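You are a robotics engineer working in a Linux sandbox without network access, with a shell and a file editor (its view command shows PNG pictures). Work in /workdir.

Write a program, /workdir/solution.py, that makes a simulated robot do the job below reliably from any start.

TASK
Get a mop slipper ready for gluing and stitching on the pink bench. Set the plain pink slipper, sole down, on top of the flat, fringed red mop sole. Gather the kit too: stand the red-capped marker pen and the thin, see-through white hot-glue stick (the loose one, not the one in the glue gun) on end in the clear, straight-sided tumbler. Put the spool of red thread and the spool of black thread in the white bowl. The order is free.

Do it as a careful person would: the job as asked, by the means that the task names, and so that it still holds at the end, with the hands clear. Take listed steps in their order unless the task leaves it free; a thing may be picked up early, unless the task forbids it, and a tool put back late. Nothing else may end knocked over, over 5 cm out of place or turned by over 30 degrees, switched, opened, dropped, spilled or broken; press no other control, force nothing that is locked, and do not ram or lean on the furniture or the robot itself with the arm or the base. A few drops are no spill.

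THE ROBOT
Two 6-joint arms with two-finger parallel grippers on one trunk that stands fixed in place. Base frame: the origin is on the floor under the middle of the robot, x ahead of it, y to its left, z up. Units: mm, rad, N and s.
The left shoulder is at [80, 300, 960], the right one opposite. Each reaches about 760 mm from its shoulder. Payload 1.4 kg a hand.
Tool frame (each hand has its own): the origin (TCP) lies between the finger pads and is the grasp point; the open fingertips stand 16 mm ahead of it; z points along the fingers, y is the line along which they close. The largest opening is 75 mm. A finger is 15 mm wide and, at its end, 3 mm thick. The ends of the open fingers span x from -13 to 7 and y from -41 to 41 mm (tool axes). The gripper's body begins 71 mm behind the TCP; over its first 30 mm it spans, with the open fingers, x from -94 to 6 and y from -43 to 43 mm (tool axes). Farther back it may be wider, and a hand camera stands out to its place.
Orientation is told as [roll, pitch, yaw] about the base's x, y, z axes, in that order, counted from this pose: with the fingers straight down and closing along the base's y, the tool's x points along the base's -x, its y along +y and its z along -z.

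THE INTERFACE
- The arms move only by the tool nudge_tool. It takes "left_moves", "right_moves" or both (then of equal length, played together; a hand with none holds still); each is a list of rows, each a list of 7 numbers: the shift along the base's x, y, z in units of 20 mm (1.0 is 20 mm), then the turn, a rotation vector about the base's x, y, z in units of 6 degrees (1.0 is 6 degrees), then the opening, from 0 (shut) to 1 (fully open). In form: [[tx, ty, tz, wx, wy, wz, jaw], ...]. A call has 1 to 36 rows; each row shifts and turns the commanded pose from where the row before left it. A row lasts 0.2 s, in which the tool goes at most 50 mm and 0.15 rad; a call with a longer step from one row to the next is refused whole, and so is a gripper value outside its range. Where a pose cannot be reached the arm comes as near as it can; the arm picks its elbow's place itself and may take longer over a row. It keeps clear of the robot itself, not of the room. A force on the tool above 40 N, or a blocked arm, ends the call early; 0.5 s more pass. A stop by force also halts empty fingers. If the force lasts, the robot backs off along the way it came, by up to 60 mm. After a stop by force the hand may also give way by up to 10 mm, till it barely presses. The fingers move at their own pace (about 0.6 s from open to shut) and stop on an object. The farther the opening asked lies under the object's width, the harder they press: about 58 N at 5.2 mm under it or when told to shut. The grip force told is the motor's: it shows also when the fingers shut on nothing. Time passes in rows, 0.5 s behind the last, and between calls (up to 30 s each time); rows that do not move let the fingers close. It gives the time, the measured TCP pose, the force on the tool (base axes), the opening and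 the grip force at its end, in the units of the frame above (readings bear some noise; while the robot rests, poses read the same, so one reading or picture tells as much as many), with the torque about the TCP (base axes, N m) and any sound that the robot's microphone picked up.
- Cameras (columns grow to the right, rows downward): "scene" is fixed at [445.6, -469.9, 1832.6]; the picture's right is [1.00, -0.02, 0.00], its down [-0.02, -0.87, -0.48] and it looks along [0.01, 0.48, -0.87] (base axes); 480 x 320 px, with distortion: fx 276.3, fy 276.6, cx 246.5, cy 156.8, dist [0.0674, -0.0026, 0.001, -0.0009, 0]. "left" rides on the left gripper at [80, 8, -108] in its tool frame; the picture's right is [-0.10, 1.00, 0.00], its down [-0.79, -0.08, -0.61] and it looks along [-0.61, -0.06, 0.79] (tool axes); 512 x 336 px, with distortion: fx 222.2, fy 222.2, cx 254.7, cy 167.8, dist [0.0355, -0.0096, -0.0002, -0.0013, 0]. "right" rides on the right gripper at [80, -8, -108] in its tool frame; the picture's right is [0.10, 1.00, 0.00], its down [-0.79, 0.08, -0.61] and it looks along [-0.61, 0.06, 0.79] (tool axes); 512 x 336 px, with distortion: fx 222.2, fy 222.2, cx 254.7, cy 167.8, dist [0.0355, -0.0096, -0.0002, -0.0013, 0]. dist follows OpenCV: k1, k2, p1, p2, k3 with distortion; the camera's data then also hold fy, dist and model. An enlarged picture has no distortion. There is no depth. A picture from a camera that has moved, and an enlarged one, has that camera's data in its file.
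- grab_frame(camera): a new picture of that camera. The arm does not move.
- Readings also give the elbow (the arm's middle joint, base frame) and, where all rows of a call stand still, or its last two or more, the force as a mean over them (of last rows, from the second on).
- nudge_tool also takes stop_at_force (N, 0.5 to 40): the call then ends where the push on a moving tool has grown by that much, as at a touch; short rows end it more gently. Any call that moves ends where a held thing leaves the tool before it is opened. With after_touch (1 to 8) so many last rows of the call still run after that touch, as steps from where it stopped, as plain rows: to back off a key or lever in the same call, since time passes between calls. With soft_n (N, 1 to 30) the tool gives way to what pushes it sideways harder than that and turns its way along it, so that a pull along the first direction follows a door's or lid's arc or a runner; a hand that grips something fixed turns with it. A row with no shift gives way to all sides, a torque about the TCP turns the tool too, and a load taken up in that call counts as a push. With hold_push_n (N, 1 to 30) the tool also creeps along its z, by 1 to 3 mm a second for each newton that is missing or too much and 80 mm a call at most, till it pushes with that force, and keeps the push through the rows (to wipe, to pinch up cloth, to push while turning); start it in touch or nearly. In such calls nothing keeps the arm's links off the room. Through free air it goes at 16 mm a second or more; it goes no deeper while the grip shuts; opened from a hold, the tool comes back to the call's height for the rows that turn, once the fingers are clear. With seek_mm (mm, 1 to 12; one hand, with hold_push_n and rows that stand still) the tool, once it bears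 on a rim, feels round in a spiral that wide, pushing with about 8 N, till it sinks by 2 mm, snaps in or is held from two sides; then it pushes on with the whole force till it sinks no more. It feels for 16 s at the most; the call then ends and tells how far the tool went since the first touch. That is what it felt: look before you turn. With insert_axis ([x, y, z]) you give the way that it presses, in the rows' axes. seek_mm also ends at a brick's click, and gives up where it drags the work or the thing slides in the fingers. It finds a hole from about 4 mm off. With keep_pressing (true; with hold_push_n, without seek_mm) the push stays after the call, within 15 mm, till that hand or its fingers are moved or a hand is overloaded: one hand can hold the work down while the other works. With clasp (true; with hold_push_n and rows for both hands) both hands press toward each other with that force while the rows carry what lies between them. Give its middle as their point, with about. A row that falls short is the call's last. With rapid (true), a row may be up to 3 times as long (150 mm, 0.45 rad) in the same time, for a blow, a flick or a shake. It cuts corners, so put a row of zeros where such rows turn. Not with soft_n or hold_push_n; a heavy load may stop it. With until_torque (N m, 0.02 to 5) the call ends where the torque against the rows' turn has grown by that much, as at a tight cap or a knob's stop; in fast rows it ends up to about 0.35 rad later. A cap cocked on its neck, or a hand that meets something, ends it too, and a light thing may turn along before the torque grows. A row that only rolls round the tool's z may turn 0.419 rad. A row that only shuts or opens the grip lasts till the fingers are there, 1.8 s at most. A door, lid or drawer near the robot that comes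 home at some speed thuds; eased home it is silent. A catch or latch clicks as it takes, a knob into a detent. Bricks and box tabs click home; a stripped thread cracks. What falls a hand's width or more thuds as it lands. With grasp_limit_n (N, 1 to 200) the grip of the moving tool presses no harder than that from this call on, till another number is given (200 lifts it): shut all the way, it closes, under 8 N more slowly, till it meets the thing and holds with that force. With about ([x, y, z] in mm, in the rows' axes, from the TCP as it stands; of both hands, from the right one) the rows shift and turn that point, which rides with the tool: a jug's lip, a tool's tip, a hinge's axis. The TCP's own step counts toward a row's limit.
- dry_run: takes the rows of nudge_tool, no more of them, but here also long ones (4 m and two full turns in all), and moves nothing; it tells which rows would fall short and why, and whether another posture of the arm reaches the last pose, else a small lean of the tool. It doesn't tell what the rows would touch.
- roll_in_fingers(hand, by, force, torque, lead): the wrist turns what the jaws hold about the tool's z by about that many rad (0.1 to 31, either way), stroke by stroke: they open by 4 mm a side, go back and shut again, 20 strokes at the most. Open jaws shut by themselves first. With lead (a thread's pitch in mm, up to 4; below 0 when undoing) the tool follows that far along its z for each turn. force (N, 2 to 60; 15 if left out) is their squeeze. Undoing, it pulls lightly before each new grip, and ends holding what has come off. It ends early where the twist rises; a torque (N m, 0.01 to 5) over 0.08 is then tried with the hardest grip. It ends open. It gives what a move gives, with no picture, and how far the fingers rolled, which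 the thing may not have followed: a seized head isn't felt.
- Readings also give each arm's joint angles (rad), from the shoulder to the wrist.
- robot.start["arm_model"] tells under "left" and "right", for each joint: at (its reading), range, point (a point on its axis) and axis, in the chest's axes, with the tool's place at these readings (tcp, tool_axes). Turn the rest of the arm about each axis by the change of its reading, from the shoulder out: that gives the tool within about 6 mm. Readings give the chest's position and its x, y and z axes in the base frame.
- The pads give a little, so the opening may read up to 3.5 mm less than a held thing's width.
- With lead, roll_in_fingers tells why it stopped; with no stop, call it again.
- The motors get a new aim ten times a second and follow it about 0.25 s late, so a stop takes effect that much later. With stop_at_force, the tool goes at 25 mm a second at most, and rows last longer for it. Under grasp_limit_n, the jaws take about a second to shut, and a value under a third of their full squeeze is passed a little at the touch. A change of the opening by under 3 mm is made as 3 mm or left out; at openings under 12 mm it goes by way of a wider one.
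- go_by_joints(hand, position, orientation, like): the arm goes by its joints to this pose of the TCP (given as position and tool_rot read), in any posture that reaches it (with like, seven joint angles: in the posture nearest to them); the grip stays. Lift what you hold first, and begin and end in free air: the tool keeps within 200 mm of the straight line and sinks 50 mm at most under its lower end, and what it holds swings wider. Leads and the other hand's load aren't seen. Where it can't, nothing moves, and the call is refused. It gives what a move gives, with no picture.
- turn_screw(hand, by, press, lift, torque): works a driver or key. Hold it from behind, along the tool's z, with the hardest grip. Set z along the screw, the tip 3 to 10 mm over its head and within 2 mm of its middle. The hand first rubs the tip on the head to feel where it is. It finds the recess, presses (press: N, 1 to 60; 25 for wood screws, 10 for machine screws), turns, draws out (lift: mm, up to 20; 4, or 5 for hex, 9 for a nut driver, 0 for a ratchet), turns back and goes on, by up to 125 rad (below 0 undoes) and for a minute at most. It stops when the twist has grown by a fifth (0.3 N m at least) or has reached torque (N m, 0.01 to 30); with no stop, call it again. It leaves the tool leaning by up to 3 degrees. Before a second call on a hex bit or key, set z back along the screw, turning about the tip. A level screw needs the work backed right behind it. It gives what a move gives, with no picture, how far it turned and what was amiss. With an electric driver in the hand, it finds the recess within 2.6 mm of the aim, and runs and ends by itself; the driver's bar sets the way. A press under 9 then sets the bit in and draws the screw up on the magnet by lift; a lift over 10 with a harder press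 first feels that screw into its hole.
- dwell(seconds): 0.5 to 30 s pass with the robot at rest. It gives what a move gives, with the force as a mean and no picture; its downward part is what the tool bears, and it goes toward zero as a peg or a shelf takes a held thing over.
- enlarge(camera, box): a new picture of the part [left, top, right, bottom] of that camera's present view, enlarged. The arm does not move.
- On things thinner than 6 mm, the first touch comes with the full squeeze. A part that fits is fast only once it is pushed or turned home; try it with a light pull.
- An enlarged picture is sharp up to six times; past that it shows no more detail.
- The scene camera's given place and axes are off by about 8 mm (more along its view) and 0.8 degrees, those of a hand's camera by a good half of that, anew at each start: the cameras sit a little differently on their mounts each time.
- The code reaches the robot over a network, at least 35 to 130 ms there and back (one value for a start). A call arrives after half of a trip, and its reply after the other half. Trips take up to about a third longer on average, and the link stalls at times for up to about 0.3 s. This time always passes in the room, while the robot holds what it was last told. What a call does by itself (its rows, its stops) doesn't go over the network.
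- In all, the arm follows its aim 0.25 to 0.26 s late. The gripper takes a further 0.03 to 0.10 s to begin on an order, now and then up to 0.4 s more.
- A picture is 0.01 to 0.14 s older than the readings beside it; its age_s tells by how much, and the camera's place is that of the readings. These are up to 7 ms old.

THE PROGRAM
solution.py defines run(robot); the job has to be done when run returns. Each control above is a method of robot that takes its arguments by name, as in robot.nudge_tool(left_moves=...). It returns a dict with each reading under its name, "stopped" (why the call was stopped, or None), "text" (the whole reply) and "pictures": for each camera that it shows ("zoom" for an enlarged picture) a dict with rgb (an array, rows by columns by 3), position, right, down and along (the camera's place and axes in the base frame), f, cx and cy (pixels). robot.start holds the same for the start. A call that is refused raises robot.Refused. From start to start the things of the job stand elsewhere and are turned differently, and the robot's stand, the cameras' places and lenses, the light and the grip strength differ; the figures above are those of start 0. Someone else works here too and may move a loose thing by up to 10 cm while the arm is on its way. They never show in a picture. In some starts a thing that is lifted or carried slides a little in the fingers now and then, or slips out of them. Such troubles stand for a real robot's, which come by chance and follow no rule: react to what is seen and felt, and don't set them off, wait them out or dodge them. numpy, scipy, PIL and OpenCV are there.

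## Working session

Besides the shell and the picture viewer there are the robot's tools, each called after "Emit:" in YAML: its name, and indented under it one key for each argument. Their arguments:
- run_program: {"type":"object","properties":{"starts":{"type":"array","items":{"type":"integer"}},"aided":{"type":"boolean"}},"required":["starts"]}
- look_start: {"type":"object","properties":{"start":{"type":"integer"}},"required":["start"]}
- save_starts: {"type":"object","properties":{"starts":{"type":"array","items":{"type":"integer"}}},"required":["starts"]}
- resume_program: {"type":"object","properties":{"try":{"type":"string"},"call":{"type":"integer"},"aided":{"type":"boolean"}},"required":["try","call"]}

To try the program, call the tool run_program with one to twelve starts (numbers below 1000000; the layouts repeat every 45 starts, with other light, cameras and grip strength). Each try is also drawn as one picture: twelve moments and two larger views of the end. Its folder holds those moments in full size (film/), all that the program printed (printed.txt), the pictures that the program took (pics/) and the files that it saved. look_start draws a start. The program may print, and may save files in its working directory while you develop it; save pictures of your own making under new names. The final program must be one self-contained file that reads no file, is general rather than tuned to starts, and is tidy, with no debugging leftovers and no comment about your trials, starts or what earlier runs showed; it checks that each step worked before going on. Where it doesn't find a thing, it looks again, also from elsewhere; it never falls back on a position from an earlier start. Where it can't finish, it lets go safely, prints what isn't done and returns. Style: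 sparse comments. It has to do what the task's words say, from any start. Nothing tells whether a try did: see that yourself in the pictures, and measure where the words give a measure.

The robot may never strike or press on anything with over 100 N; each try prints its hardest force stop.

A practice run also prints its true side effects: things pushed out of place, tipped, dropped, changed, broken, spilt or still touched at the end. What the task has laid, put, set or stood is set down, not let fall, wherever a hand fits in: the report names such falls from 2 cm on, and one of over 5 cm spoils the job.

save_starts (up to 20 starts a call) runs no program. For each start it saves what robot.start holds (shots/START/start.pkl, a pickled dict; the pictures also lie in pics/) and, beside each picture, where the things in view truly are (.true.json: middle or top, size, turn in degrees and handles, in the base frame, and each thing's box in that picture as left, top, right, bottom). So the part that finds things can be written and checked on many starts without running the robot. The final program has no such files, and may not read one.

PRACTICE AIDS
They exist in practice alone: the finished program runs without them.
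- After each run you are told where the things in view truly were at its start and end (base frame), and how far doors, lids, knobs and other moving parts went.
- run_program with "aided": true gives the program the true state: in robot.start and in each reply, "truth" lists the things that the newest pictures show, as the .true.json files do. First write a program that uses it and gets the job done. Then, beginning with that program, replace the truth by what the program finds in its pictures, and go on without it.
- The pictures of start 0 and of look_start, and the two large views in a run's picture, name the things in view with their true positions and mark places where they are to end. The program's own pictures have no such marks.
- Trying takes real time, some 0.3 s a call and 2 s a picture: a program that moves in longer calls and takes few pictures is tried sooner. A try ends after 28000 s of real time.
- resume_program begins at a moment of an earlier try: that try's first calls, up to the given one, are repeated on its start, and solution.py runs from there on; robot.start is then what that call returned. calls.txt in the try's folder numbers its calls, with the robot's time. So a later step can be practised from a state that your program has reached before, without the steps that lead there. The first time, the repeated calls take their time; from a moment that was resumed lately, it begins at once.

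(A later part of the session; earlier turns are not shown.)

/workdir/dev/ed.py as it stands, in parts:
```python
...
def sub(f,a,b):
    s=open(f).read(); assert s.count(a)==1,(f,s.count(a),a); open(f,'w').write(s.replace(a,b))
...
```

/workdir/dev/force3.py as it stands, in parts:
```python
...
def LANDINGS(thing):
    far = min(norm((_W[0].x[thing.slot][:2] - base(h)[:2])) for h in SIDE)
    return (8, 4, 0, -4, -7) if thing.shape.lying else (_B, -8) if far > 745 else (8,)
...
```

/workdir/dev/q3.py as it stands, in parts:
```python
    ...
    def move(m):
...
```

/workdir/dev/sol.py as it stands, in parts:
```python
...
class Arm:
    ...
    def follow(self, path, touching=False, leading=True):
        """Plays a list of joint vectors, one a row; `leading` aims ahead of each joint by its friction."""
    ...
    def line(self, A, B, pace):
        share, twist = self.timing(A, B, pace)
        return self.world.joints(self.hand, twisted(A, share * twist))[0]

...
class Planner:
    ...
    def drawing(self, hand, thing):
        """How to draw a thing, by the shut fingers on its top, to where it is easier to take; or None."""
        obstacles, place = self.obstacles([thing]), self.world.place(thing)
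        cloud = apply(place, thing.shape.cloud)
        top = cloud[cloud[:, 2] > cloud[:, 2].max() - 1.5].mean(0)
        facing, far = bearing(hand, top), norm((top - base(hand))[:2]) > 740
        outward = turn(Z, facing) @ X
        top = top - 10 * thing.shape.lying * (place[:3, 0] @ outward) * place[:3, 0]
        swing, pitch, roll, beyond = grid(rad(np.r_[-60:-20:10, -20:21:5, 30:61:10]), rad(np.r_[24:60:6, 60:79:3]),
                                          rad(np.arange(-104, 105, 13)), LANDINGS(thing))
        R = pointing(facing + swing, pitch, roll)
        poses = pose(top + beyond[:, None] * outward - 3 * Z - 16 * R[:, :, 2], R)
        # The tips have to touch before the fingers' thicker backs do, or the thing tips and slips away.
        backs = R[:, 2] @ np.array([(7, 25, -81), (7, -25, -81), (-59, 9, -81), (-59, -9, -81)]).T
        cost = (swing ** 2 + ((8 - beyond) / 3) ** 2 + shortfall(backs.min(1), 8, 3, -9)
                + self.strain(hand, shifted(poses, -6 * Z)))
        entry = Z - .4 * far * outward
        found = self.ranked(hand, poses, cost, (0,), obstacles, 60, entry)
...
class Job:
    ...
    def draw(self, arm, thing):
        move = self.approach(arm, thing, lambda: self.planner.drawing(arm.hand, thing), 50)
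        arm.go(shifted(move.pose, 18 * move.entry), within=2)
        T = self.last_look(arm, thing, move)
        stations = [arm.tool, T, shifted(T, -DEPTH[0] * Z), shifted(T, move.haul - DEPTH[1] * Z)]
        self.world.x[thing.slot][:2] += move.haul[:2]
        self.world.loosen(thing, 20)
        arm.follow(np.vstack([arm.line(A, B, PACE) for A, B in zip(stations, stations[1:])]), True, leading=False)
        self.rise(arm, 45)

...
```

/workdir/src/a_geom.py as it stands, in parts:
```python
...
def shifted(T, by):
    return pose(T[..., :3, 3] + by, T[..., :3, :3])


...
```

```bash
cd /workdir; cat src/c_vision.py
```

```text
# ---------------------------------------------------------------- seeing

def gripper_parts(gap):
    """Corners and padding of the fingers, the body and the camera, in the tool's axes."""
    finger = np.array([(7, 0, 16), (-7, 0, 16), (7, 3, 16), (-7, 3, 16), (7, 0, -65), (7, 28, -65), (-66, 0, -65),
                       (-66, 12, -65)]) + gap / 2 * Y
    body = grid((-94, 7), (-48, 48), (-58, -90)).T
    return [(finger, 0), (finger * [1, -1, 1], 0), (body, 0), (grid((-43.,), (0,), (-100, -190)).T, 38),
            (np.array([(0., 0, -112), (80, 0, -108)]), 22)]


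def camera_pose(picture):
    return pose(picture['position'], np.array([picture['right'], picture['down'], picture['along']]).T)


class View:
    """One picture, with the best knowledge of where it was taken from."""

    def __init__(self, picture, camera):
        self.camera, self.rgb = camera, np.float32(picture['rgb'])
        self.told = self.pose = camera_pose(picture)
        self.f = np.array([picture['f'], picture.get('fy', picture['f'])])
        self.centre = np.array([picture['cx'], picture['cy']])
        self.dist = np.array(picture.get('dist', np.zeros(5)), float)
        self.size = np.array(self.rgb.shape[1::-1])
        self.plain = self.joints = None
        self.robot = np.zeros(self.rgb.shape[:2], np.uint8)
        self.slopes = {}

    def pixels(self, local):
        depth = local[..., 2:]
        xy = np.where(depth > 10, local[..., :2] / np.maximum(depth, 10), 9)
        if self.dist.any():
            k1, k2, p1, p2, _ = self.dist
            x, y = xy[..., 0], xy[..., 1]
            r2 = np.minimum(x * x + y * y, 2.5)
            xy = xy * (1 + k1 * r2 + k2 * r2 * r2 + 2 * p1 * y + 2 * p2 * x)[..., None] + r2[..., None] * [p2, p1]
        return xy * self.f + self.centre

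    def project(self, points, T=None):
        T = self.pose if T is None else T
        return self.pixels((points - T[..., None, :3, 3]) @ T[..., :3, :3])

    def scale(self, point):
        return self.f[0] / max((point - self.pose[:3, 3]) @ self.pose[:3, 2], 50)

    def inside(self, uv):
        return ((uv > 3) & (uv < self.size - 4)).all(-1)

    @staticmethod
    def sample(image, uv):
        if not uv.size:
            return np.zeros(uv.shape[:-1] + image.shape[2:], image.dtype)
        maps = np.float32(uv).reshape(-1, uv.shape[-2], 2)
        values = cv2.remap(image, maps, None, cv2.INTER_LINEAR, borderMode=cv2.BORDER_CONSTANT)
        return values.reshape(uv.shape[:-1] + image.shape[2:])

    def tint(self, points):
        """The redness and the brightness of the picture at some points, as multiples of the bench's."""
        colour = self.sample(self.rgb, self.project(points)) / self.plain + 1e-3
        return colour[:, 0] / colour[:, 1:].mean(1), colour.max(1)

    def paint(self, image, points, padding, value):
        ahead = points[(points - self.pose[:3, 3]) @ self.pose[:3, 2] > 12]
        if len(ahead):
            hull = cv2.convexHull(np.int32(self.project(ahead).clip(-3000, 3000)))
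            cv2.fillConvexPoly(image, hull, value)
            cv2.polylines(image, [hull], True, value, int(2 * padding * self.scale(ahead.mean(0))) + 3)

    def edges(self, shape, T):
        """The edge points of a shape: their places, pixels, normals in the picture and colour steps."""
        eye = apply(inv(T), self.pose[:3, 3])[0]
        points, tangents, weights = shape.edges(eye)
        points = apply(T, points)
        uv = self.project(points)
        along = unit(self.project(points + .2 * tangents @ T[:3, :3].T) - uv)
        steep = not shape.steepness or eye[2] - shape.height > shape.steepness * norm(eye[:2])
        lit = steep & (points[:, 2] > BENCH + shape.shadow)
        return points[lit], uv[lit], along[lit, ::-1] * [1, -1], weights[lit]

    def shows(self, points, uv, cover):
        against_bench = unit(self.pose[:3, 3] - points)[:, 2] > .15
        return self.inside(uv) & against_bench & (self.sample(cover, uv) <= np.clip(points[:, 2] - BENCH, 0, 250))

    def response(self, uv, normals, weights, blur):
        """The share of the expected colour step that is found across each edge point."""
        blur = round(max(blur, .8) * 2.5) / 2.5
        if blur not in self.slopes:
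            smooth = cv2.GaussianBlur(self.rgb, (0, 0), blur) / self.plain
            gain = np.sqrt(2 * np.pi * (blur ** 2 + 1)) / 8
            self.slopes = dict(list(self.slopes.items())[-1:])
            self.slopes[blur] = [cv2.Sobel(smooth, -1, dx, 1 - dx, scale=gain) for dx in (1, 0)]
        return sum(np.einsum('...kc,kc->...k', self.sample(slope, uv), np.float32(weights * normals[:, [i]]))
                   for i, slope in enumerate(self.slopes[blur]))

    def outline(self, shape, T, cover):
        """The edge points of a shape that this view should show, and how many it has in all."""
        points, uv, normals, weights = self.edges(shape, T)
        shown = self.shows(points, uv, cover)
        return points[shown], uv[shown], normals[shown], weights[shown], len(points)

    def support(self, shape, T, cover, blur=0):
        """How well the picture bears out a pose, and the share of the outline that it shows."""
        points, uv, normals, weights, count = self.outline(shape, T, cover)
        # One side of a thin thing is no different from any other straight edge.
        if len(points) < 4 or (shape.radius < 5 and norm(normals.mean(0)) > .7):
            return 0.0, 0.0
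        found = self.response(uv, normals, weights, max(blur, 1.5 * shape.rough) * self.scale(T[:3, 3]))
        return agreement(found).mean(), len(points) / count

    def match(self, shape, T, cover, window):
        """Nearest true edges: model points, pixels per mm of motion, offsets in pixels, and their spread."""
        points, uv, normals, weights, _ = self.outline(shape, T, cover)
        if len(points) < 4:
            return np.zeros((0, 3)), np.zeros((0, 3)), np.zeros(0), np.zeros(0)
        rough = shape.rough * self.scale(T[:3, 3])
        window = window + rough
        offsets = np.linspace(-window, window, 21)
        found = self.response(uv + offsets[:, None, None] * normals, normals, weights, max(rough, window / 5))
        peak = (found[1:-1] >= found[:-2]) & (found[1:-1] > found[2:])
        best = 1 + np.argmax(peak * np.minimum(found, 1.2)[1:-1] * np.exp(-(offsets[1:-1, None] / window) ** 2), 0)
        a, b, c = (found[best + k, np.arange(len(uv))] for k in (-1, 0, 1))
        offset = offsets[best] + window / 20 * (a - c) / np.minimum(a - 2 * b + c, -1e-6)
        slope = np.stack([((self.project(points + axis) - uv) * normals).sum(1) for axis in np.eye(3)], 1)
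        good = (b > .25) & (b >= a) & (b > c)
        return points[good], slope[good], offset[good], np.hypot(.5, rough) / np.minimum(b[good] / .6, 1)

    def guesses(self, shape, spots, cover, count=3):
        """The (x, y, yaw) among the spots at which the shape fits the picture best."""
        middle = spots + Z * shape.cloud[:, 2].mean()
        spots = spots[self.inside(self.project(middle))]
        if shape.seed and len(spots):
            height, colour = shape.seed
            tinted = (cv2.GaussianBlur(self.rgb, (0, 0), 1) / self.plain - PLAIN) @ contrast(colour, PLAIN) > .3
            column, row = np.int32(self.project(spots + height * Z).round().clip(0, self.size - 1)).T
            spots = spots[(tinted | ((cover > height) & (cover < 254)))[row, column]]
        found = []
        blocks = (spots[:, :2] // (.25 * (self.pose[2, 3] - BENCH) + 30)) @ [1, 100]
        for block in np.unique(blocks):
            some = spots[blocks == block]
            middle = some.mean(0)
            moves = np.float32((some - middle) @ self.pose[:3, :3])[:, None]
            scores = np.zeros((len(shape.yaws), len(some)))
            for k, yaw in enumerate(shape.yaws):
                points, _, normals, weights = self.edges(shape, pose(middle, turn(Z, yaw)))
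                if len(points) < 8:
                    continue
                uv = self.pixels(np.float32(apply(inv(self.pose), points)) + moves)
                shown = self.shows(points, uv, cover)
                votes = agreement(self.response(uv, normals, weights, .45 * shape.step * self.scale(middle)))
                scores[k] = (votes * shown).sum(1) / (.7 * shown.sum(1) + .3 * len(points))
            found.append(np.c_[scores.max(0), some[:, :2], shape.yaws[scores.argmax(0)]])
        found = np.vstack(found + [np.zeros((0, 4))])
        best = []
        while len(found) and len(best) < count:
            best.append(found[found[:, 0].argmax()])
            found = found[norm(found[:, 1:3] - best[-1][1:3], axis=1) > 4 * shape.step]
        return [b for b in best if b[0] > .25]


def agreement(response):
    return np.clip(response / .55, -1, 1) * np.clip(2.2 - .4 * np.abs(response), .3, 1)


def fingertip(bright, near):
    """The pixel at the top of the dark finger in a window round the expected one."""
    corner = np.int32(near) - 26
    window = cv2.resize(bright[corner[1]:corner[1] + 70, corner[0]:corner[0] + 52], None, fx=4, fy=4,
                        interpolation=cv2.INTER_CUBIC)
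    level = np.percentile(window, [5, 60]) @ [.7, .3]
    for _ in range(2):
        dark = cv2.morphologyEx(np.uint8(window < level), cv2.MORPH_OPEN, np.ones((5, 5)))
        count, labels, stats, _ = cv2.connectedComponentsWithStats(dark)
        if count < 2:
            return near + 100
        rows, columns = np.nonzero(labels == 1 + stats[1:, cv2.CC_STAT_AREA].argmax())
        top = rows.min()
        middle = int(columns[rows < top + 10].mean())
        behind = window[max(0, top - 14):max(1, top - 6), max(0, middle - 10):middle + 10]
        level = (np.median(behind) + np.median(window[rows, columns][rows < top + 50])) / 2
    return corner + (np.c_[columns, rows][rows < top + 12].mean(0) + .5) / 4 - .5


def robust_step(J, offset, spread, information, deviation, window):
    """One Gauss-Newton step against a Gaussian prior, with stray edges weighed down."""
    step = np.zeros(len(deviation))
    for width in (window, window / 2, window / 4):
        weight = 1 / (1 + ((offset - J @ step) / np.maximum(spread, width)) ** 2) / (2.5 * spread) ** 2
        H = information + J.T @ (J * weight[:, None])
        step = np.linalg.solve(H, J.T @ (weight * offset) - information @ deviation)
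    return step, H


def twist_rows(points, slope, pivot):
    return np.c_[slope, np.cross(points - pivot, slope)]


def polish(shape, T, freedom, views, covers, pivot=None):
    """Refines a pose within some twists (columns, one spread each). Gives its support and the pose."""
    pivot = T[:3, 3] if pivot is None else pivot
    deviation, now = np.zeros(freedom.shape[1]), T
    for window in (1.5 * shape.step, shape.step, 2, 1.5):
        matches = [v.match(shape, now, c, max(2, window * v.scale(pivot))) for v, c in zip(views, covers)]
        points, slope, offset, spread = map(np.concatenate, zip(*matches))
        J = twist_rows(points, slope, pivot) @ freedom
        deviation += robust_step(J, offset, spread, np.eye(len(deviation)), deviation, window)[0]
        twist = freedom @ deviation
        now = shifted(about(T, pivot, turn(twist[3:])), twist[:3])
    support, share = np.array([v.support(shape, now, c) for v, c in zip(views, covers)]).T
    return support @ share / max(share.sum() + .12, .6) * min(share.max() / .35, 1), now


class Thing:
    def __init__(self, name, slot):
        self.name, self.slot, self.shape = name, slice(slot, slot + 3), SHAPES[name][0]
        self.proof = {'glue stick': .68, 'tumbler': .36}.get(name, .55)     # the support that a sighting needs
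        self.known = False      # it lies in the open and its place is in the map
        self.stowed = None      # its pose in the bowl or the tumbler, from the middle of that vessel
        self.witnesses = set()  # the cameras (and fingers) that have found it at its last place
        self.phantoms = []      # places where it only seemed to be
        self.done = self.doubted = False
        self.tries = self.searches = 0

    @property
    def confirmed(self):
        return len(self.witnesses) > 1


class Map:
    """One Kalman filter over the places of the things and the errors of the cameras and arms."""
    SLOTS = {'scene': slice(0, 6), 'left': slice(6, 24), 'right': slice(24, 42)}
    # Per arm: six joint offsets, three more that show only at full stretch, a shift, and its camera's twist.
    ARM_SPREAD = np.r_[rad([.4, .2, .15, 3, 2, 2.6, 1.3, .7, .7]), 1, 1, 1, 4.5, 4.5, 4.5, rad([.4, .4, .4])]
    JITTER = {'scene': np.r_[.1, .1, .1, rad([.01] * 3)], 'hand': np.r_[1.2, 1.2, 1.2, rad([.3] * 3)]}
    UNKNOWN = np.array([15, 15, .3])

    def __init__(self, start):
        self.things = {name: Thing(name, 42 + 3 * k) for k, name in enumerate(SHAPES)}
        self.x = np.zeros(42 + 3 * len(SHAPES))
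        for hand, side in SIDE.items():
            self.x[self.SLOTS[hand]][6:9] = rad([.7 * side, 1.0, -.2])
        self.P = np.diag(np.r_[9, 9, 13, rad([.7] * 3), self.ARM_SPREAD, self.ARM_SPREAD,
                               np.tile(self.UNKNOWN, len(SHAPES))] ** 2)
        self.mount = {h: inv(read_pose(start, h)) @ camera_pose(start['pictures'][h]) for h in SIDE}
        self.home = {h: ik(h, read_pose(start, h))[0] for h in SIDE}
        self.front = 420.0      # the bench's near edge

    def known(self, but=()):
        return [t for t in self.things.values() if t.known and t not in but]

    def place(self, thing, x=None):
        return on_bench(*(self.x if x is None else x)[thing.slot])

    def contents(self, vessel):
        clouds = [apply(t.stowed, t.shape.cloud) for t in self.things.values()
                  if t.stowed is not None and GOALS[t.name] == vessel.name]
        return np.vstack(clouds + [np.zeros((0, 3))]) + self.place(vessel)[:3, 3]

    def put(self, thing, shape, place, spread):
        thing.shape, thing.known, thing.searches = shape, True, 0
        if norm(place[:2, 3] - self.x[thing.slot][:2]) > 15:
            thing.doubted, thing.witnesses = False, set()
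        self.x[thing.slot] = *place[:2, 3], np.arctan2(place[1, 0], place[0, 0])
        self.P[thing.slot, :] = self.P[:, thing.slot] = 0
        self.loosen(thing, spread)

    def tie(self, thing, view):
        """Lets the place of a thing just found share the errors of the camera that found it."""
        ray = self.place(thing)[:3, 3] - view.pose[:3, 3]
        level = np.eye(2, 3) - np.outer(ray[:2] / ray[2], Z)
        F = np.eye(len(self.x))
        F[thing.slot][:2] += twist_rows(ray, level, 0) @ self.eye_slopes(view, self.x)
        self.P = F @ self.P @ F.T

    def lose(self, thing):
        thing.known = False
        if thing.tries and not thing.confirmed:
            thing.phantoms.append(self.place(thing)[:3, 3])

    def loosen(self, thing, mm):
        self.P[thing.slot, thing.slot] += np.diag([mm, mm, mm / 60]) ** 2

    def offsets(self, hand, q, x):
        """The true joint angles less their readings q. The TCP's error is evened out as far as the posture allows."""
        error, home = x[self.SLOTS[hand]], self.home[hand]
        fixed, hidden = error[:6], np.r_[error[6:9], 0, 0, 0]
        at = fk(hand, np.array([home, home + fixed]))[:, :3, 3]
        J = jacobian(hand, q + fixed + hidden) * np.repeat([1, 750], 3)[:, None]
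        Jt = np.swapaxes(J, -1, -2)
        evened = np.linalg.solve(Jt @ J + 160 * np.eye(6), Jt[..., :3] @ (at[0] - at[1] + error[9:12])[:, None])[..., 0]
        evened = (evened - hidden) * .17 / np.maximum(norm(evened - hidden, axis=-1, keepdims=True), .17)
        return fixed + hidden + evened + sag(q) - sag(home)

    def tool(self, hand, q, x=None):
        """Where the fingers truly are when the joints read q."""
        return fk(hand, q + self.offsets(hand, q, self.x if x is None else x))

    def joints(self, hand, T, rounds=4):
        """The readings at which the fingers truly are at T, and the reach left over in mm."""
        true, spare = ik(hand, T)
        q = true - self.x[self.SLOTS[hand]][:6]
        for _ in range(rounds):
            q = true - self.offsets(hand, bent(q, .12), self.x)
        return bent(q, .03), np.minimum(spare, 64 * q[..., 2] * np.abs(q[..., 2]))

    def eye(self, view, x):
        error = x[self.SLOTS[view.camera]]
        if view.camera == 'scene':
            return twisted(view.told, error)
        return self.tool(view.camera, view.joints, x) @ twisted(self.mount[view.camera], error[12:])

    def eye_slopes(self, view, x):
        A, T = np.zeros((6, len(x))), self.eye(view, x)
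        for k in range(len(x))[self.SLOTS[view.camera]]:
            A[:, k] = twist_between(T, self.eye(view, x + 1e-4 * (np.arange(len(x)) == k))) / 1e-4
        return A

    def cover(self, view, but, x=None):
        """Per pixel, the height of the tallest thing that may hide what lies there."""
        cover = np.zeros_like(view.robot)
        for thing in sorted(self.known([but]), key=lambda t: t.shape.cloud[:, 2].max()):
            cloud = thing.shape.cloud
            view.paint(cover, apply(self.place(thing, x), cloud), 1, int(cloud[:, 2].max()))
        return np.maximum(cover, view.robot)

    def rough_turns(self, view, covariance):
        """Twists of a poorly known camera that bring the outlines near their edges."""
        blank = np.zeros_like(view.robot)
        parts = [view.outline(t.shape, self.place(t), blank) for t in self.known()]
        points, _, normals, weights = (np.concatenate(p) for p in list(zip(*parts))[:4])
        if len(points) < 20:
            return [np.zeros(6)]
        rng = np.random.default_rng(0)

        def scores(twists, blur):
            uv = view.project(points, twisted(view.pose, twists))
            return (agreement(view.response(uv, normals, weights, blur)) * (view.sample(view.robot, uv) == 0)).sum(1)

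        twists = [rng.multivariate_normal(np.zeros(6), width * covariance, 2500) for width in (1, 2, 3, 5)]
        twists = np.vstack([some[np.argsort(-scores(some, 6))[:24]] for some in twists])
        for share, blur in ((.5, 6), (.3, 4), (.2, 3), (.12, 2), (.06, 2)):
            tries = twists[:, None] + share * rng.multivariate_normal(np.zeros(6), covariance, (len(twists), 60))
            found = scores(tries.reshape(-1, 6), blur).reshape(len(twists), -1)
            twists = tries[np.arange(len(twists)), found.argmax(1)][np.argsort(-found.max(1))[:len(twists) // 2]]
        return twists

    def adjust(self, view, things, covariance, start, windows):
        n = len(self.x)
        information, deviation = np.linalg.inv(covariance), start
        A = np.c_[self.eye_slopes(view, self.x), np.eye(6)]
        H, covers = information, None
        for window in windows + (None,):
            x = self.x + deviation[:n]
            view.pose = twisted(self.eye(view, x), deviation[n:])
            covers = covers or {t: self.cover(view, t, x) for t in things}
            if window is None or not things:
                break
            rows = []
            for thing in things:
                T = self.place(thing, x)
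                points, slope, offset, spread = view.match(thing.shape, T, covers[thing], window)
                J = -twist_rows(points, slope, view.pose[:3, 3]) @ A
                J[:, thing.slot] = twist_rows(points, slope, T[:3, 3])[:, [0, 1, 5]] * [1, 1, len(thing.shape.yaws) > 1]
                rows.append((J, offset, spread))
            step, H = robust_step(*map(np.concatenate, zip(*rows)), information, deviation, window)
            deviation = deviation + step
        return deviation, H, {t: view.support(t.shape, self.place(t, x), covers[t]) for t in things}

    def fuse(self, view):
        """Takes a picture into the map. Gives each known thing's support and shown share."""
        n = len(self.x)
        for thing in self.known():
            self.loosen(thing, .3)
        covariance = np.zeros((n + 6, n + 6))
        covariance[:n, :n] = self.P
        covariance[n:, n:] = np.diag(self.JITTER['scene' if view.camera == 'scene' else 'hand'] ** 2)
        view.pose = self.eye(view, self.x)
        A = np.c_[self.eye_slopes(view, self.x), np.eye(6)]
        # A shift that all the things share looks like the opposite shift of the camera.
        for thing in self.known():
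            A[:2, thing.slot] = -np.eye(2, 3) / len(self.known())
        doubt = A @ covariance @ A.T
        starts = [np.zeros(n + 6)]
        if view.camera != 'scene' and np.sqrt(np.diag(doubt) @ np.repeat([1, 400 ** 2], 3)) > 10 and self.known():
            starts = [covariance @ A.T @ np.linalg.solve(doubt, twist) for twist in self.rough_turns(view, doubt)]
        fits = [self.adjust(view, self.known(), covariance, start, (8, 5, 3, 2)) for start in starts]
        deviation, _, seen = max(fits, key=lambda fit: sum(s * share for s, share in fit[2].values()))
        good = [t for t, (support, share) in seen.items() if support > min(.5, t.proof) and share > .2]
        deviation, H, better = self.adjust(view, good, covariance, deviation * bool(good), (3, 2, 2))
        self.x = self.x + deviation[:n]
        self.P = np.linalg.inv(H)[:n, :n]
        for thing in good:
            thing.witnesses.add(view.camera)
        return {**seen, **better}

    def fuse_fingertips(self, views, gap):
        """Fixes a hand camera's place on its mount by where the open fingertips show."""
        view = views[0]
        slots = np.arange(len(self.x))[self.SLOTS[view.camera]][12:]
        tips = np.array([(3.9, side * (gap / 2 + 1.75), 13.4) for side in (-1, 1)])

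        def expected(twist):
            return view.project(tips, twisted(self.mount[view.camera], twist)).ravel()

        bright = np.max([v.rgb.max(2) for v in views], 0)
        now = expected(self.x[slots])
        miss = np.concatenate([fingertip(bright, uv) for uv in now.reshape(2, 2)]) - now
        H = np.zeros((4, len(self.x)))
        H[:, slots] = np.array([(expected(self.x[slots] + 1e-4 * e) - now) / 1e-4 for e in np.eye(6)]).T
        S = np.linalg.inv(H @ self.P @ H.T + .6 ** 2 * np.eye(4))
        if miss @ S @ miss < 25:
            gain = self.P @ H.T @ S
            self.x, self.P = self.x + gain @ miss, self.P - gain @ H @ self.P

    def find_front(self, view):
        """Finds the bench's near edge, where the picture brightens most along x."""
        xs = np.arange(420, 540, 2)
        uv = view.project(grid(xs, np.arange(-450, 500, 15), (BENCH,)).T.reshape(len(xs), -1, 3))
        light = np.median(view.sample(view.rgb[..., 0], uv), 1)
        self.front = xs[np.argmax(light[6:] - light[:-6]) + 3]

    def overlaps(self, thing, shape, place):
        cloud = apply(on_bench(*place), shape.cloud[::3])
        for other in self.known([thing]):
            if {thing.name, other.name} == {'slipper', 'mop sole'}:
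                continue
            low = other.shape.cloud[other.shape.cloud[:, 2] < cloud[:, 2].max() - BENCH + other.shape.rest + 8]
            hull = cv2.convexHull(np.float32(apply(self.place(other), low)[:, :2]))
            if np.mean([cv2.pointPolygonTest(hull, tuple(p), True) > 2 for p in cloud[:, :2]]) > .25:
                return True
        return False

    def search(self, thing, views, within, but=()):
        """The best (support, shape, place) for a thing within some distance of its last place, some points apart."""
        covers = [self.cover(view, thing) for view in views]
        best = (0.0, None, None)
        for shape in SHAPES[thing.name]:
            spots = grid(np.arange(self.front - 4, 860, shape.step), np.arange(-570, 640, shape.step), (BENCH,)).T
            spots = spots[norm(spots[:, :2] - self.x[thing.slot][:2], axis=1) < within]
            for point in but:
                spots = spots[norm(spots - point, axis=1) > 30]
            if thing.name == 'slipper':
                mop = self.things['mop sole']
                on_mop = mop.known & (norm(spots[:, :2] - self.x[mop.slot][:2], axis=1) < 75)
                spots = spots[on_mop == bool(shape.rest)]
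            guesses = [g for view, cover in zip(views, covers) for g in view.guesses(shape, spots, cover)]
            guesses = [g for g in sorted(guesses, key=lambda g: -g[0]) if not self.overlaps(thing, shape, g[1:])]
            guesses = [g[1:] for g in guesses[:4]]
            if isinstance(shape, Convex):
                guesses += [g + np.pi * Z for g in guesses[:1]]
            freedom = np.eye(6)[:, [0, 1, 5]] * self.UNKNOWN * [1, 1, len(shape.yaws) > 1]
            for guess in guesses:
                support, place = polish(shape, on_bench(*guess), freedom, views, covers)
                if support > best[0]:
                    best = (support, shape, place)
        return best

    def in_hand(self, thing, tool, grip, view):
        """The support and grip of a held pen, which may have pivoted or slid between the pads."""
        pivot = apply(tool, 8 * Z)[0]
        freedom = np.c_[np.eye(6)[:, :3] * 3, np.r_[np.zeros((3, 2)), tool[:3, 1:3] * rad([4, 1])]]
        cover = view.robot * (view.robot == 255)
        fits = []
        for angle in rad(np.arange(-80, 81, 4)):
            T = about(tool @ grip, pivot, turn(tool[:3, 1], angle))
            support, T = polish(ON_END[thing.name], T, freedom, [view], [cover], pivot)
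            fits.append((support - .15 * abs(angle), inv(tool) @ T))
        return max(fits, key=lambda fit: fit[0])

    def in_tumbler(self, thing, view):
        """The support and pose of a pen that stands in the tumbler."""
        shape, centre = ON_END[thing.name], self.place(self.things['tumbler'])[:3, 3]
        # The rim and the walls are left out, and so is the marker's lower half, which reflections hide.
        cover = np.maximum(view.robot, 60 * (thing.name == 'marker'))
        rim = view.project(arc(110, 34.5, 0, np.pi, PLAIN, SMOKY)[0] + centre)
        walls = cv2.convexHull(np.int32(view.project(self.things['tumbler'].shape.cloud + centre).round()))
        for line, width in ((np.int32(rim.round()), 5), (walls, 9)):
            cv2.polylines(cover, [line], True, 255, int(width * view.scale(centre)) + 1)
        spots = np.vstack([r * turn(Z, np.arange(n) * 2 * np.pi / n) @ X for r, n in ((0, 1), (.5, 7), (1, 20))])
        poses = []
        for foot, top in product(spots * (30 - shape.radius) + 9 * Z, spots * (33 - shape.radius) + 100 * Z):
            up = unit(top - foot)
            for way in (1, -1)[:1 + (len(shape.sections) > 1)]:
                poses.append(pose(centre + foot + shape.half * up, aligned(X, way * up)) @ pose(-shape.radius * Z))

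        def extent(T):
            return np.sqrt(norm(np.diff(view.project(apply(T, np.array([X, -X]))), axis=0)))

        cap = grid(np.arange(24, 64, 3), (0,), (shape.radius,)).T

        def red_cap(T):
            return .2 * np.mean(view.tint(apply(T, cap))[0] > 1.22) if thing.name == 'marker' else 0

        poses.sort(key=lambda T: -(np.prod(view.support(shape, T, cover, 2)) + red_cap(T) / 2) * extent(T))
        fits = [polish(shape, T, np.diag([3, 3, 1, .04, .04, .04]), [view], [cover]) for T in poses[:8]]
        return max([(support + red_cap(T), T) for support, T in fits], key=lambda fit: fit[0] * extent(fit[1]))

    def in_bowl(self, thing, view):
        """The support and pose of a spool in the bowl, by the patch of its thread's colour."""
        spots = grid(np.arange(-56, 57, 1.5), np.arange(-56, 57, 1.5), (25,)).T
        spots = spots[norm(spots[:, :2], axis=1) < 56] + self.place(self.things['bowl'])[:3, 3]
        redness, light = view.tint(spots)
        like = redness > 1.22 if thing.name == 'red spool' else (redness < .9) & (light < .42 * np.median(light))
        found = spots[like & view.shows(spots, view.project(spots), view.robot)]
        return min(len(found) / 110, 1), pose(np.median(found if len(found) else spots, 0) - 17 * Z)

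    def in_place(self, thing, view, expected=False):
        """Whether a thing is seen where it belongs; a glimpse will do where it is expected."""
        goal = self.things[GOALS[thing.name]]
        if goal.name == 'mop sole':
            T = inv(self.place(goal)) @ self.place(thing)
            return goal.known and thing.known and norm(T[:2, 3]) < 25 and abs(T[1, 0]) < .2
        if thing.known or not goal.known:
            return False
        support, T = (self.in_bowl if goal.name == 'bowl' else self.in_tumbler)(thing, view)
        if support < (.65 if thing.stowed is None else .15 if expected else .42):
            return False
        thing.stowed = shifted(T, -self.place(goal)[:3, 3])
        return True
```

```bash
cd /workdir/dev; cat mk.py tail.py only.py force2.py force3.py dr.py s.py u.py replay.py ed.py; ls ../runs | tail -80
```

```text
import glob,sys
src=''.join(open(f).read() for f in sorted(glob.glob('/workdir/src/[a-y]_*.py')))
open('/workdir/dev/sol.py','w').write(src.rstrip()+'\n')
if len(sys.argv)>1:
    tail=''.join(open(f).read() for f in sys.argv[1:] if f!='final')
    open('/workdir/solution.py','w').write(src.rstrip()+'\n'+tail)


# ===== development logging =====
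import pickle as _pk, time as _tm, traceback as _tb
np.set_printoptions(precision=1, suppress=True, linewidth=220)
_NOTES = []
_LOG = []
def _note(*a):
    _NOTES.append('%3d ' % len(_LOG) + ' '.join(str(x) for x in a))
class _Proxy:
    def __init__(s, r): s._r = r; s.start = r.start; s.Refused = r.Refused; _LOG.append(('start', None, r.start))
    def __getattr__(s, n):
        def f(**k):
            rep = getattr(s._r, n)(**k); _LOG.append((n, k, rep))
            if rep.get('stopped'): _note('STOPPED', rep['stopped'])
            return rep
        return f
def _short(x):
    if isinstance(x, Thing): return x.name
    if isinstance(x, Arm): return x.hand
    if isinstance(x, Move): return 'Move(c%.1f p%s pitch%.0f gap%.0f)' % (x.cost, x.pose[:3, 3], np.degrees(np.arccos(-x.pose[2, 2].clip(-1, 1))), x.gap)
    if isinstance(x, np.ndarray) and x.shape == (4, 4): return str(x[:3, 3])
    if isinstance(x, (list, tuple)): return '[' + ','.join(_short(y) for y in x) + ']'
    if isinstance(x, dict): return ' '.join('%s:%s' % (_short(k)[:5], _short(v)) for k, v in x.items() if not (isinstance(v, tuple) and v[1] == 0))
    if isinstance(x, (float, np.floating)): return '%.2f' % x
    if isinstance(x, View): return x.camera
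    if isinstance(x, Shape): return 'lying' if x.lying else 'rest' if x.rest else 'S'
    if callable(x): return 'f'
    return str(x)
def _wrap(cls, name, show_args=True, extra=None):
    if not hasattr(cls, name): return
    f = getattr(cls, name)
    def g(self, *a, **k):
        try: r = f(self, *a, **k)
        except Setback as e:
            if not getattr(e, 'told', 0): _note('SETBACK in', name, e); e.told = 1
            raise
        if extra != 'quiet': _note(name, _short([x for x in a if not isinstance(x, list)]) if show_args else '', '->', _short(r) if r is not None else '', extra(self, a, k, r) if extra else '')
        return r
    setattr(cls, name, g)
_VIEWS = []
def _fz(w, a, k, r):
    v = a[0]
    _VIEWS.append((len(_LOG), v.camera, np.uint8(v.rgb), v.pose.copy(), v.f, v.centre, v.dist, v.plain, v.robot, {t.name: (SHAPES[t.name].index(t.shape), w.x[t.slot].copy()) for t in w.known()}))
    return ''
def _force(s): return next(r for n, k, r in _LOG[::-1] if 'left_position' in r)[s.hand + '_ft_force']
_wrap(Map, 'fuse', extra=_fz); _wrap(Map, 'search'); _wrap(Map, 'fuse_fingertips', extra=lambda w, a, k, r: w.x[w.SLOTS[a[0][0].camera]][12:15])
_wrap(Arm, 'go', extra=lambda s, a, k, r: 'err %s F %s gap %s n=%s' % (s.tool[:3, 3] - a[0][:3, 3], _force(s), s.gap, k.get('within')) + ' ' + _held(s))
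_wrap(Arm, 'set_jaw', extra=lambda s, a, k, r: 'gap %s at %s' % (s.gap, s.tool[:3, 3]))
_wrap(Planner, 'taking'); _wrap(Planner, 'drawing', extra=lambda s, a, k, r: r and r.haul)
for _n in ('approach', 'take', 'set_down', 'deliver', 'draw', 'withdraw', 'find', 'look', 'last_look', 'let_go', 'look_around', 'still_holds'): _wrap(Job, _n)
for _n in ('in_place', 'in_bowl', 'in_tumbler'): _wrap(Map, _n)
_wrap(Planner, 'choose', False)
_HAND = []
_wrap(Map, 'in_hand', False, extra=lambda w, a, k, r: (_HAND.append((len(_LOG), a[0].name, a[1], a[2], r, a[3].pose, a[3].robot)), 'turn %s shift %s' % (np.degrees(rotvec(r[1][:3, :3] @ a[2][:3, :3].T)), r[1][:3, 3] - a[2][:3, 3]))[1])
_wrap(Job, 'travel', extra=lambda s, a, k, r: 'err %s gap %s' % (a[0].tool[:3, 3] - a[1][:3, 3], a[0].gap) + ' ' + _held(a[0]))
_wrap(Job, 'survey', extra=lambda s, a, k, r: '\n'.join([''] + ['    %s %s %s' % (h, np.degrees(s.world.x[Map.SLOTS[h]][:9]), s.world.x[Map.SLOTS[h]][9:15]) for h in SIDE] + ['    ' + ' '.join('%s %s' % (t.name[:5], s.world.x[t.slot] * [1, 1, 57.3]) for t in s.world.known())]))
def _truth():
    T = next((r['truth'] for n, k, r in _LOG[::-1] if r.get('truth')), [])
    return T
_TN = {'slipper': 'right-foot plain slipper', 'bowl': 'white bowl', 'marker': 'marker pen', 'red spool': 'thread spool', 'black spool': 'thread spool'}
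def _tell(thing, near):
    c = [t for t in _truth() if t['name'] == _TN.get(thing.name, thing.name)]
    if not c: return ''
    t = min(c, key=lambda t: norm(np.array(t['centre']) - near))
    return 'TRUE %s foot %.0f tilt %s yaw %.0f d=%s' % (t['centre'], t['foot_top_z'][0], t['tilt'], t['yaw'], np.array(t['centre']) - near)
def _held(arm):
    if not arm.held: return ''
    T = arm.tool @ arm.grip
    c = arm.held.shape.cloud
    return _tell(arm.held, apply(T, (c.max(0) + c.min(0)) / 2 * [0, 0, 1])[0])
_run = run
def run(robot):
    t0 = _tm.process_time()
    try:
        p = _Proxy(robot); _run(p)
        if robot.start.get('truth'): p.grab_frame(camera='scene')
    except Exception:
        _note(_tb.format_exc()); raise
    finally:
        _note('cpu %.0f' % (_tm.process_time() - t0))
        open('notes.txt', 'w').write('\n'.join(_NOTES) + '\n'); _pk.dump(_LOG, open('log.pkl', 'wb')); _pk.dump(_HAND, open('hand.pkl', 'wb'))
        _pk.dump([v[:2] + (None,) + v[3:8] + (None, v[9]) for v in _VIEWS], open('views.pkl', 'wb'))

_init = Job.__init__
def _only(self, robot):
    _init(self, robot); self.items = [self.world.things[n] for n in ('red spool', 'black spool')]
Job.__init__ = _only

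_init = Job.__init__
def _only(self, robot):
    _init(self, robot); self.items = [self.world.things[n] for n in ('marker', 'red spool')]
Job.__init__ = _only
_choose = Planner.choose
def _forced(self, things):
    t = things[0] if things else None
    if t and t.name == 'marker': return _choose(self, [t])
    if t and t.tries < 1:
        o = [(m.cost, h) for h in SIDE for m in [self.drawing(h, t)] if m]
        if o:
            _note('choose -> forced draw'); return min(o)[1], t, 'draw'
    return None
Planner.choose = _forced
_follow = Arm.follow
def _split(self, path, touching=False):
    _follow(self, path, touching)
    if self.jaw == 0 and not self.held:
        want = self.world.tool(self.hand, path[-1])
        _note('STROKE want', apply(want, 16 * Z)[0], np.degrees(path[-1]), 'is', apply(self.tool, 16 * Z)[0], 'lag', np.degrees(self.aim - self.reading), 'q', np.degrees(self.q), _tell(self.world.things['red spool'], self.tool[:3, 3]))
Arm.follow = _split

_init = Job.__init__
def _only(self, robot):
    global _B, DEPTH, PACE
    _init(self, robot); self.items = [self.world.things[n] for n in ('red spool',)]
    k = int(round(10 * robot.start['left_position'][0] + 10 * robot.start['right_position'][2]))
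    _B = (-8, -5, -2)[k % 3]; DEPTH = ((10, 4), (14, 12))[k // 3 % 2]; PACE = 5
    _note('VARIANT', _B, DEPTH, PACE)
Job.__init__ = _only
def LANDINGS(thing):
    far = min(norm((_W[0].x[thing.slot][:2] - base(h)[:2])) for h in SIDE)
    return (8, 4, 0, -4, -7) if thing.shape.lying else (_B, -8) if far > 745 else (8,)
_choose = Planner.choose
_W = []
def _forced(self, things):
    _W[:] = [self.world]
    if not things or things[0].tries >= 3: return None
    c = _choose(self, things)
    if c and c[2] != 'draw': _note('GRASPABLE'); return None
    return c
Planner.choose = _forced
_follow = Arm.follow
def _split(self, path, touching=False, leading=True):
    if leading: return _follow(self, path, touching)
    _note('BEFORE is', apply(self.tool, 16 * Z)[0], 'map', self.world.x[self.world.things['red spool'].slot])
    _follow(self, path, touching, leading)
    _note('STROKE is', apply(self.tool, 16 * Z)[0], 'lag', np.degrees(self.aim - self.reading), 'q', np.degrees(self.q))
Arm.follow = _split
"""the draws of logged runs: plan and true outcome"""
from u import *
import glob,re
for p in sys.argv[1:]:
  for d in sorted(glob.glob('/workdir/runs/%s*'%p),key=lambda d:int(d.split('start')[-1])):
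    N=open(d+'/notes.txt').read().split('\n')
    if not any(re.search('choose.*draw',l) for l in N): continue
    L=load(d.split('/')[-1]); print(d.split('/')[-1],'layout',int(d.split('start')[-1])%45,open(d+'/printed.txt').read().strip())
    def sp(i,near,step):
        while 0<=i<len(L):
            c=[t for t in L[i][2].get('truth') or [] if t['name']=='thread spool' and t['foot_top_z'][0]<804]
            c=[t for t in c if norm(np.array(t['centre'][:2])-near)<120]
            if c: return min(c,key=lambda t:norm(np.array(t['centre'][:2])-near))
            i+=step
    for j,l in enumerate(N):
        m=re.match(r'\s*(\d+) last_look \[(\w+),\w+ spool,Move\(c(\S+) p\[(.*?)\] pitch(\d+) gap(\d+)',l)
        if not m: continue
        i=int(m[1]);p=np.array(m[4].split(),float)
        e=next((x for x in N[j:] if 'withdraw' in x),None)
        a=sp(i-1,p[:2],-1)
        if not a or norm(np.array(a['centre'][:2])-base(m[2])[:2])<600 and m[6]!='0': continue
        b=sp(int(e.split()[0])+1,np.array(a['centre'][:2]),1) if e else None
        sb=[x.split('SETBACK')[1] for x in N[j:N.index(e,j)] if 'SETBACK' in x] if e else ''
        print('  %3d %s %s c%s pitch%s'%(i,'draw' if m[6]=='0' else 'take',m[2],m[3],m[5]),'dist %.0f'%norm(np.array(a['centre'][:2])-base(m[2])[:2]),a['centre'],'tilt',a['tilt'],'->',b and (np.array(b['centre'])-a['centre'],b['tilt']),sb or '')
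"""verdict per run: python3 dev/s.py PREFIX"""
import sys,glob,pickle,re,numpy as np
def verdict(d):
    L=pickle.load(open(d+'/log.pkl','rb')); N=open(d+'/notes.txt').read()
    out=[];bad=[]
    T=L[-1][2].get('truth') or []
    g=lambda n:[t for t in T if t['name']==n]
    xy=lambda a,b:np.hypot(*(np.array(a['centre'])-b['centre'])[:2])
    if T:
        try:
            s,m=g('right-foot plain slipper')[0],g('mop sole')[0]
            dy=(s['yaw']-m['yaw']+180)%360-180
            out.append('sl %2.0f/%4.0f/%d'%(xy(s,m),dy,s['tilt']))
            if xy(s,m)>25 or min(abs(dy),180-abs(dy))>15 or s['tilt']>8 or not 812<s['foot_top_z'][0]<820: bad.append('slipper')
        except IndexError: bad.append('slipper?')
        b=g('white bowl')
        for s in g('thread spool'):
            out.append('sp %2.0f/%2d'%(xy(s,b[0]),s['tilt']))
            if xy(s,b[0])>60 or s['foot_top_z'][0]>850: bad.append('spool')
        if len(g('thread spool'))<2: bad.append('spool?')
        t=g('tumbler')
        for n in('marker pen','glue stick'):
            if (not g(n) or not t): (out if n=='glue stick' and 'glue' not in open(d+'/printed.txt').read() else bad).append(n[:2]+'?');continue
            s=g(n)[0]; out.append('%s %2.0f/%d/%.0f'%(n[:2],xy(s,t[0]),s['tilt'],s['foot_top_z'][0]-800))
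            if xy(s,t[0])>30 or s['tilt']<45 or s['foot_top_z'][0]>830 or t[0]['tilt']>5: bad.append(n)
    sb=re.findall(r'SETBACK in \w+ (.*)',N)
    pr=open(d+'/printed.txt').read().strip().replace('\n','; ')
    return '%-14s %s | %s | t%.0f %s %s %s %s'%(d.split('/')[-1],'OK ' if T and not bad else 'BAD '+','.join(bad) if T else '?',' '.join(out),L[-1][2].get('t',0) or next(r['t'] for n,k,r in L[::-1] if 't' in r),re.findall(r'cpu \d+',N)[-1],'CRASH' if 'Traceback' in N else '',[x[:40] for x in sb] or '',pr[:90])
if __name__=='__main__':
    for p in sys.argv[1:]:
        for d in sorted(glob.glob('/workdir/runs/%s_*'%p),key=lambda d:int(d.split('start')[-1])):
            try: print(verdict(d))
            except FileNotFoundError: print(d,'no log')
import sys,pickle,time,os
sys.path.insert(0,'/workdir/dev')
from sol import *
from tile import tile
np.set_printoptions(precision=2,suppress=True,linewidth=200)
def load(r): return pickle.load(open(f'/workdir/runs/{r}/log.pkl','rb'))
def pic(rep): return list(rep['pictures'].values())[0]
NAMES={'white bowl':'bowl','right-foot plain slipper':'slipper','marker pen':'marker','mop sole':'mop sole','tumbler':'tumbler','glue stick':'glue stick'}
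def truths(T):
    o={}
    for t in T:
        n=NAMES.get(t['name'])
        if t['name']=='thread spool': n='spool1' if 'spool0' in o else 'spool0'
        if n: o[n]=np.r_[t['centre'][:2],rad(t['yaw'])]
    return o
def show(view,items,k=2):
    im=cv2.resize(np.uint8(view.rgb[:,:,::-1]),None,fx=k,fy=k,interpolation=cv2.INTER_CUBIC)
    for shape,T,cover in items:
        pts,uv,n,w,_=view.outline(shape,T,view.robot if cover is None else cover)
        if len(uv)<1: continue
        r=view.response(uv,n,w,1.5*shape.rough*view.scale(T[:3,3]))
        for u,a in zip(uv,r): cv2.circle(im,tuple(np.int32(((u+.5)*k-.5)*8)),9,(0,255,0) if a>.4 else (255,0,0),-1,cv2.LINE_AA,3)
    return im
def benchcol(view):
    G=grid(np.arange(520,850,15),np.arange(-450,500,15),(BENCH,)).T
    uv=view.project(G);uv=uv[view.inside(uv)];uv=uv[view.sample(view.robot,uv)==0]
    return np.float32(np.median(view.sample(view.rgb,uv),0))
def P(p): return pose((p[0],p[1],BENCH),turn(Z,p[2]))
"""exact replay of a logged run through dev/sol.py: python3 replay.py RUN"""
import sys,resource,pickle,time,cProfile,pstats,numpy as np
import sol
class End(Exception): pass
class Fake:
    class Refused(Exception): pass
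    def __init__(s,L): s.L=L;s.i=0;s.start=L[0][2]
    def __getattr__(s,n):
        def f(**k):
            s.i+=1
            if s.i>=len(s.L) or s.L[s.i][0]!=n: raise End('%d %s'%(s.i,n))
            return s.L[s.i][2]
        return f
if __name__=='__main__':
    L=pickle.load(open(f'/workdir/runs/{sys.argv[1]}/log.pkl','rb'))
    m0=resource.getrusage(0).ru_maxrss/1e3;p=cProfile.Profile();p.enable()
    try: sol.run(Fake(L))
    except End as e: print('end',e,len(L))
    p.disable();print('rss',m0,resource.getrusage(0).ru_maxrss/1e3)
    pstats.Stats(p).sort_stats('cumtime').print_stats('sol.py',22)
import re
A,B,C,D,J=['/workdir/src/'+f for f in('a_geom.py','b_shapes.py','c_vision.py','d_arm.py','e_job.py')]
def sub(f,a,b):
    s=open(f).read(); assert s.count(a)==1,(f,s.count(a),a); open(f,'w').write(s.replace(a,b))
def cut(f,start,end,new):
    s=open(f).read(); i=s.index(start); j=s.index(end,i+1) if end else len(s); open(f,'w').write(s[:i]+new+s[j:])
036_start167
036_start4114
036_start4140
036_start4141
036_start4142
036_start4143
036_start4144
036_start4145
036_start4146
036_start4147
036_start4148
036_start4149
037_start4150
037_start4151
037_start4152
037_start4153
037_start4154
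037_start4155
037_start4156
037_start4157
037_start4158
037_start4159
037_start4160
037_start4161
038_start4162
038_start4163
038_start4164
038_start4165
038_start4166
038_start4167
038_start4168
038_start4169
038_start4170
038_start4171
038_start4172
038_start4173
039_start4174
039_start4175
039_start4176
039_start4177
039_start4178
039_start4179
039_start4180
039_start4181
039_start4182
039_start4183
039_start4184
039_start4224
040_start5040
040_start5044
040_start5048
040_start5052
040_start5056
040_start5060
040_start5064
040_start5068
040_start5072
040_start5076
040_start5079
040_start5083
041_start5040
041_start5044
041_start5083
042_start354
042_start5044
042_start579
043_start5044
044_start5044
045_start354
045_start5439
045_start5484
045_start5529
045_start5574
045_start5619
045_start5664
045_start5709
045_start5754
045_start579
045_start5799
045_start5844
```

```bash
cd /workdir/dev; python3 - <<'E'
from ed import *
sub(D,"LANDINGS(thing))","(8, 4, 0, -2, -4.5, -7))")
sub(J,"""        stations = [arm.tool, T, shifted(T, -DEPTH[0] * Z), shifted(T, move.haul - DEPTH[1] * Z)]
""","""        stations = [arm.tool, T, shifted(T, -10 * Z), shifted(T, move.haul - 4 * Z)]
        stroke = np.vstack([arm.line(A, B, 5) for A, B in zip(stations, stations[1:])])
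""")
sub(J,"""        arm.follow(np.vstack([arm.line(A, B, PACE) for A, B in zip(stations, stations[1:])]), True, leading=False)
""","""        arm.follow(stroke, touching=True, leading=False)
""")
E
grep -h "in_bowl" ../runs/0{3,4}*/notes.txt | awk '{print $3,$4,$6}' | sed 's/,\[.*//' | sort | uniq -c | head -80; grep -n "in_bowl\|in_place" ../runs/041_start5083/notes.txt
```

```text
      1 [black spool,right] [0.94
      1 [black spool,scene] [0.35
      1 [black spool,scene] [0.37
      1 [black spool,scene] [0.52
      1 [black spool,scene] [0.53
      1 [black spool,scene] [0.56
      1 [black spool,scene] [0.57
      1 [black spool,scene] [0.58
      3 [black spool,scene] [0.65
      1 [black spool,scene] [0.84
      1 [black spool,scene] [0.85
      1 [black spool,scene] [0.92
      1 [black spool,scene] [0.97
      4 [black spool,scene] [0.98
      2 [black spool,scene] [0.99
    151 [black spool,scene] [1
      3 [black spool,scene] [1.00
      2 [red spool,right] [0.00
      1 [red spool,right] [0.17
      2 [red spool,right] [1
      3 [red spool,scene] [0.00
      1 [red spool,scene] [0.63
      1 [red spool,scene] [0.66
      1 [red spool,scene] [0.67
      1 [red spool,scene] [0.69
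      1 [red spool,scene] [0.73
      3 [red spool,scene] [0.75
      1 [red spool,scene] [0.79
      1 [red spool,scene] [0.81
      1 [red spool,scene] [0.90
      1 [red spool,scene] [0.96
    158 [red spool,scene] [1
97: 66 in_place [slipper,scene] -> True 
142: 94 in_bowl [red spool,scene] -> [0.00,[643.5 -60.4 808. ]] 
143: 94 in_place [red spool,scene] -> False 
157:104 in_bowl [red spool,right] -> [0.00,[643.3 -60.7 808. ]] 
158:104 in_place [red spool,right] -> False 
162:106 in_bowl [red spool,right] -> [1,[655.  -56.4 808. ]] 
163:106 in_place [red spool,right] -> True 
210:136 in_bowl [black spool,scene] -> [1,[634.4 -71.1 808. ]] 
211:136 in_place [black spool,scene] -> True 
254:165 in_place [glue stick,scene] -> True 
298:192 in_place [marker,scene] -> True 
301:193 in_place [slipper,scene] -> True 
303:194 in_bowl [red spool,scene] -> [0.00,[642.8 -61.  808. ]] 
304:194 in_place [red spool,scene] -> False 
306:195 in_bowl [black spool,scene] -> [1,[633.8 -71.4 808. ]] 
307:195 in_place [black spool,scene] -> True 
310:196 in_place [glue stick,scene] -> True 
313:197 in_place [marker,scene] -> True 
329:207 in_bowl [red spool,right] -> [0.00,[642.7 -61.2 808. ]] 
330:207 in_place [red spool,right] -> False 
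334:209 in_bowl [red spool,right] -> [0.17,[668.1 -56.8 808. ]] 
335:209 in_place [red spool,right] -> False 
339:211 in_bowl [red spool,right] -> [1,[665.  -52.5 808. ]] 
340:211 in_place [red spool,right] -> True 
345:213 in_place [slipper,scene] -> True 
347:214 in_bowl [red spool,scene] -> [0.00,[642.7 -61.2 808. ]] 
348:214 in_place [red spool,scene] -> False 
350:215 in_bowl [black spool,scene] -> [1,[633.7 -71.6 808. ]] 
351:215 in_place [black spool,scene] -> True 
354:216 in_place [glue stick,scene] -> True 
357:217 in_place [marker,scene] -> True 
361:218 in_place [slipper,scene] -> True 
363:219 in_bowl [black spool,scene] -> [1,[633.7 -71.6 808. ]] 
364:219 in_place [black spool,scene] -> True 
367:220 in_place [glue stick,scene] -> True 
370:221 in_place [marker,scene] -> True 
```

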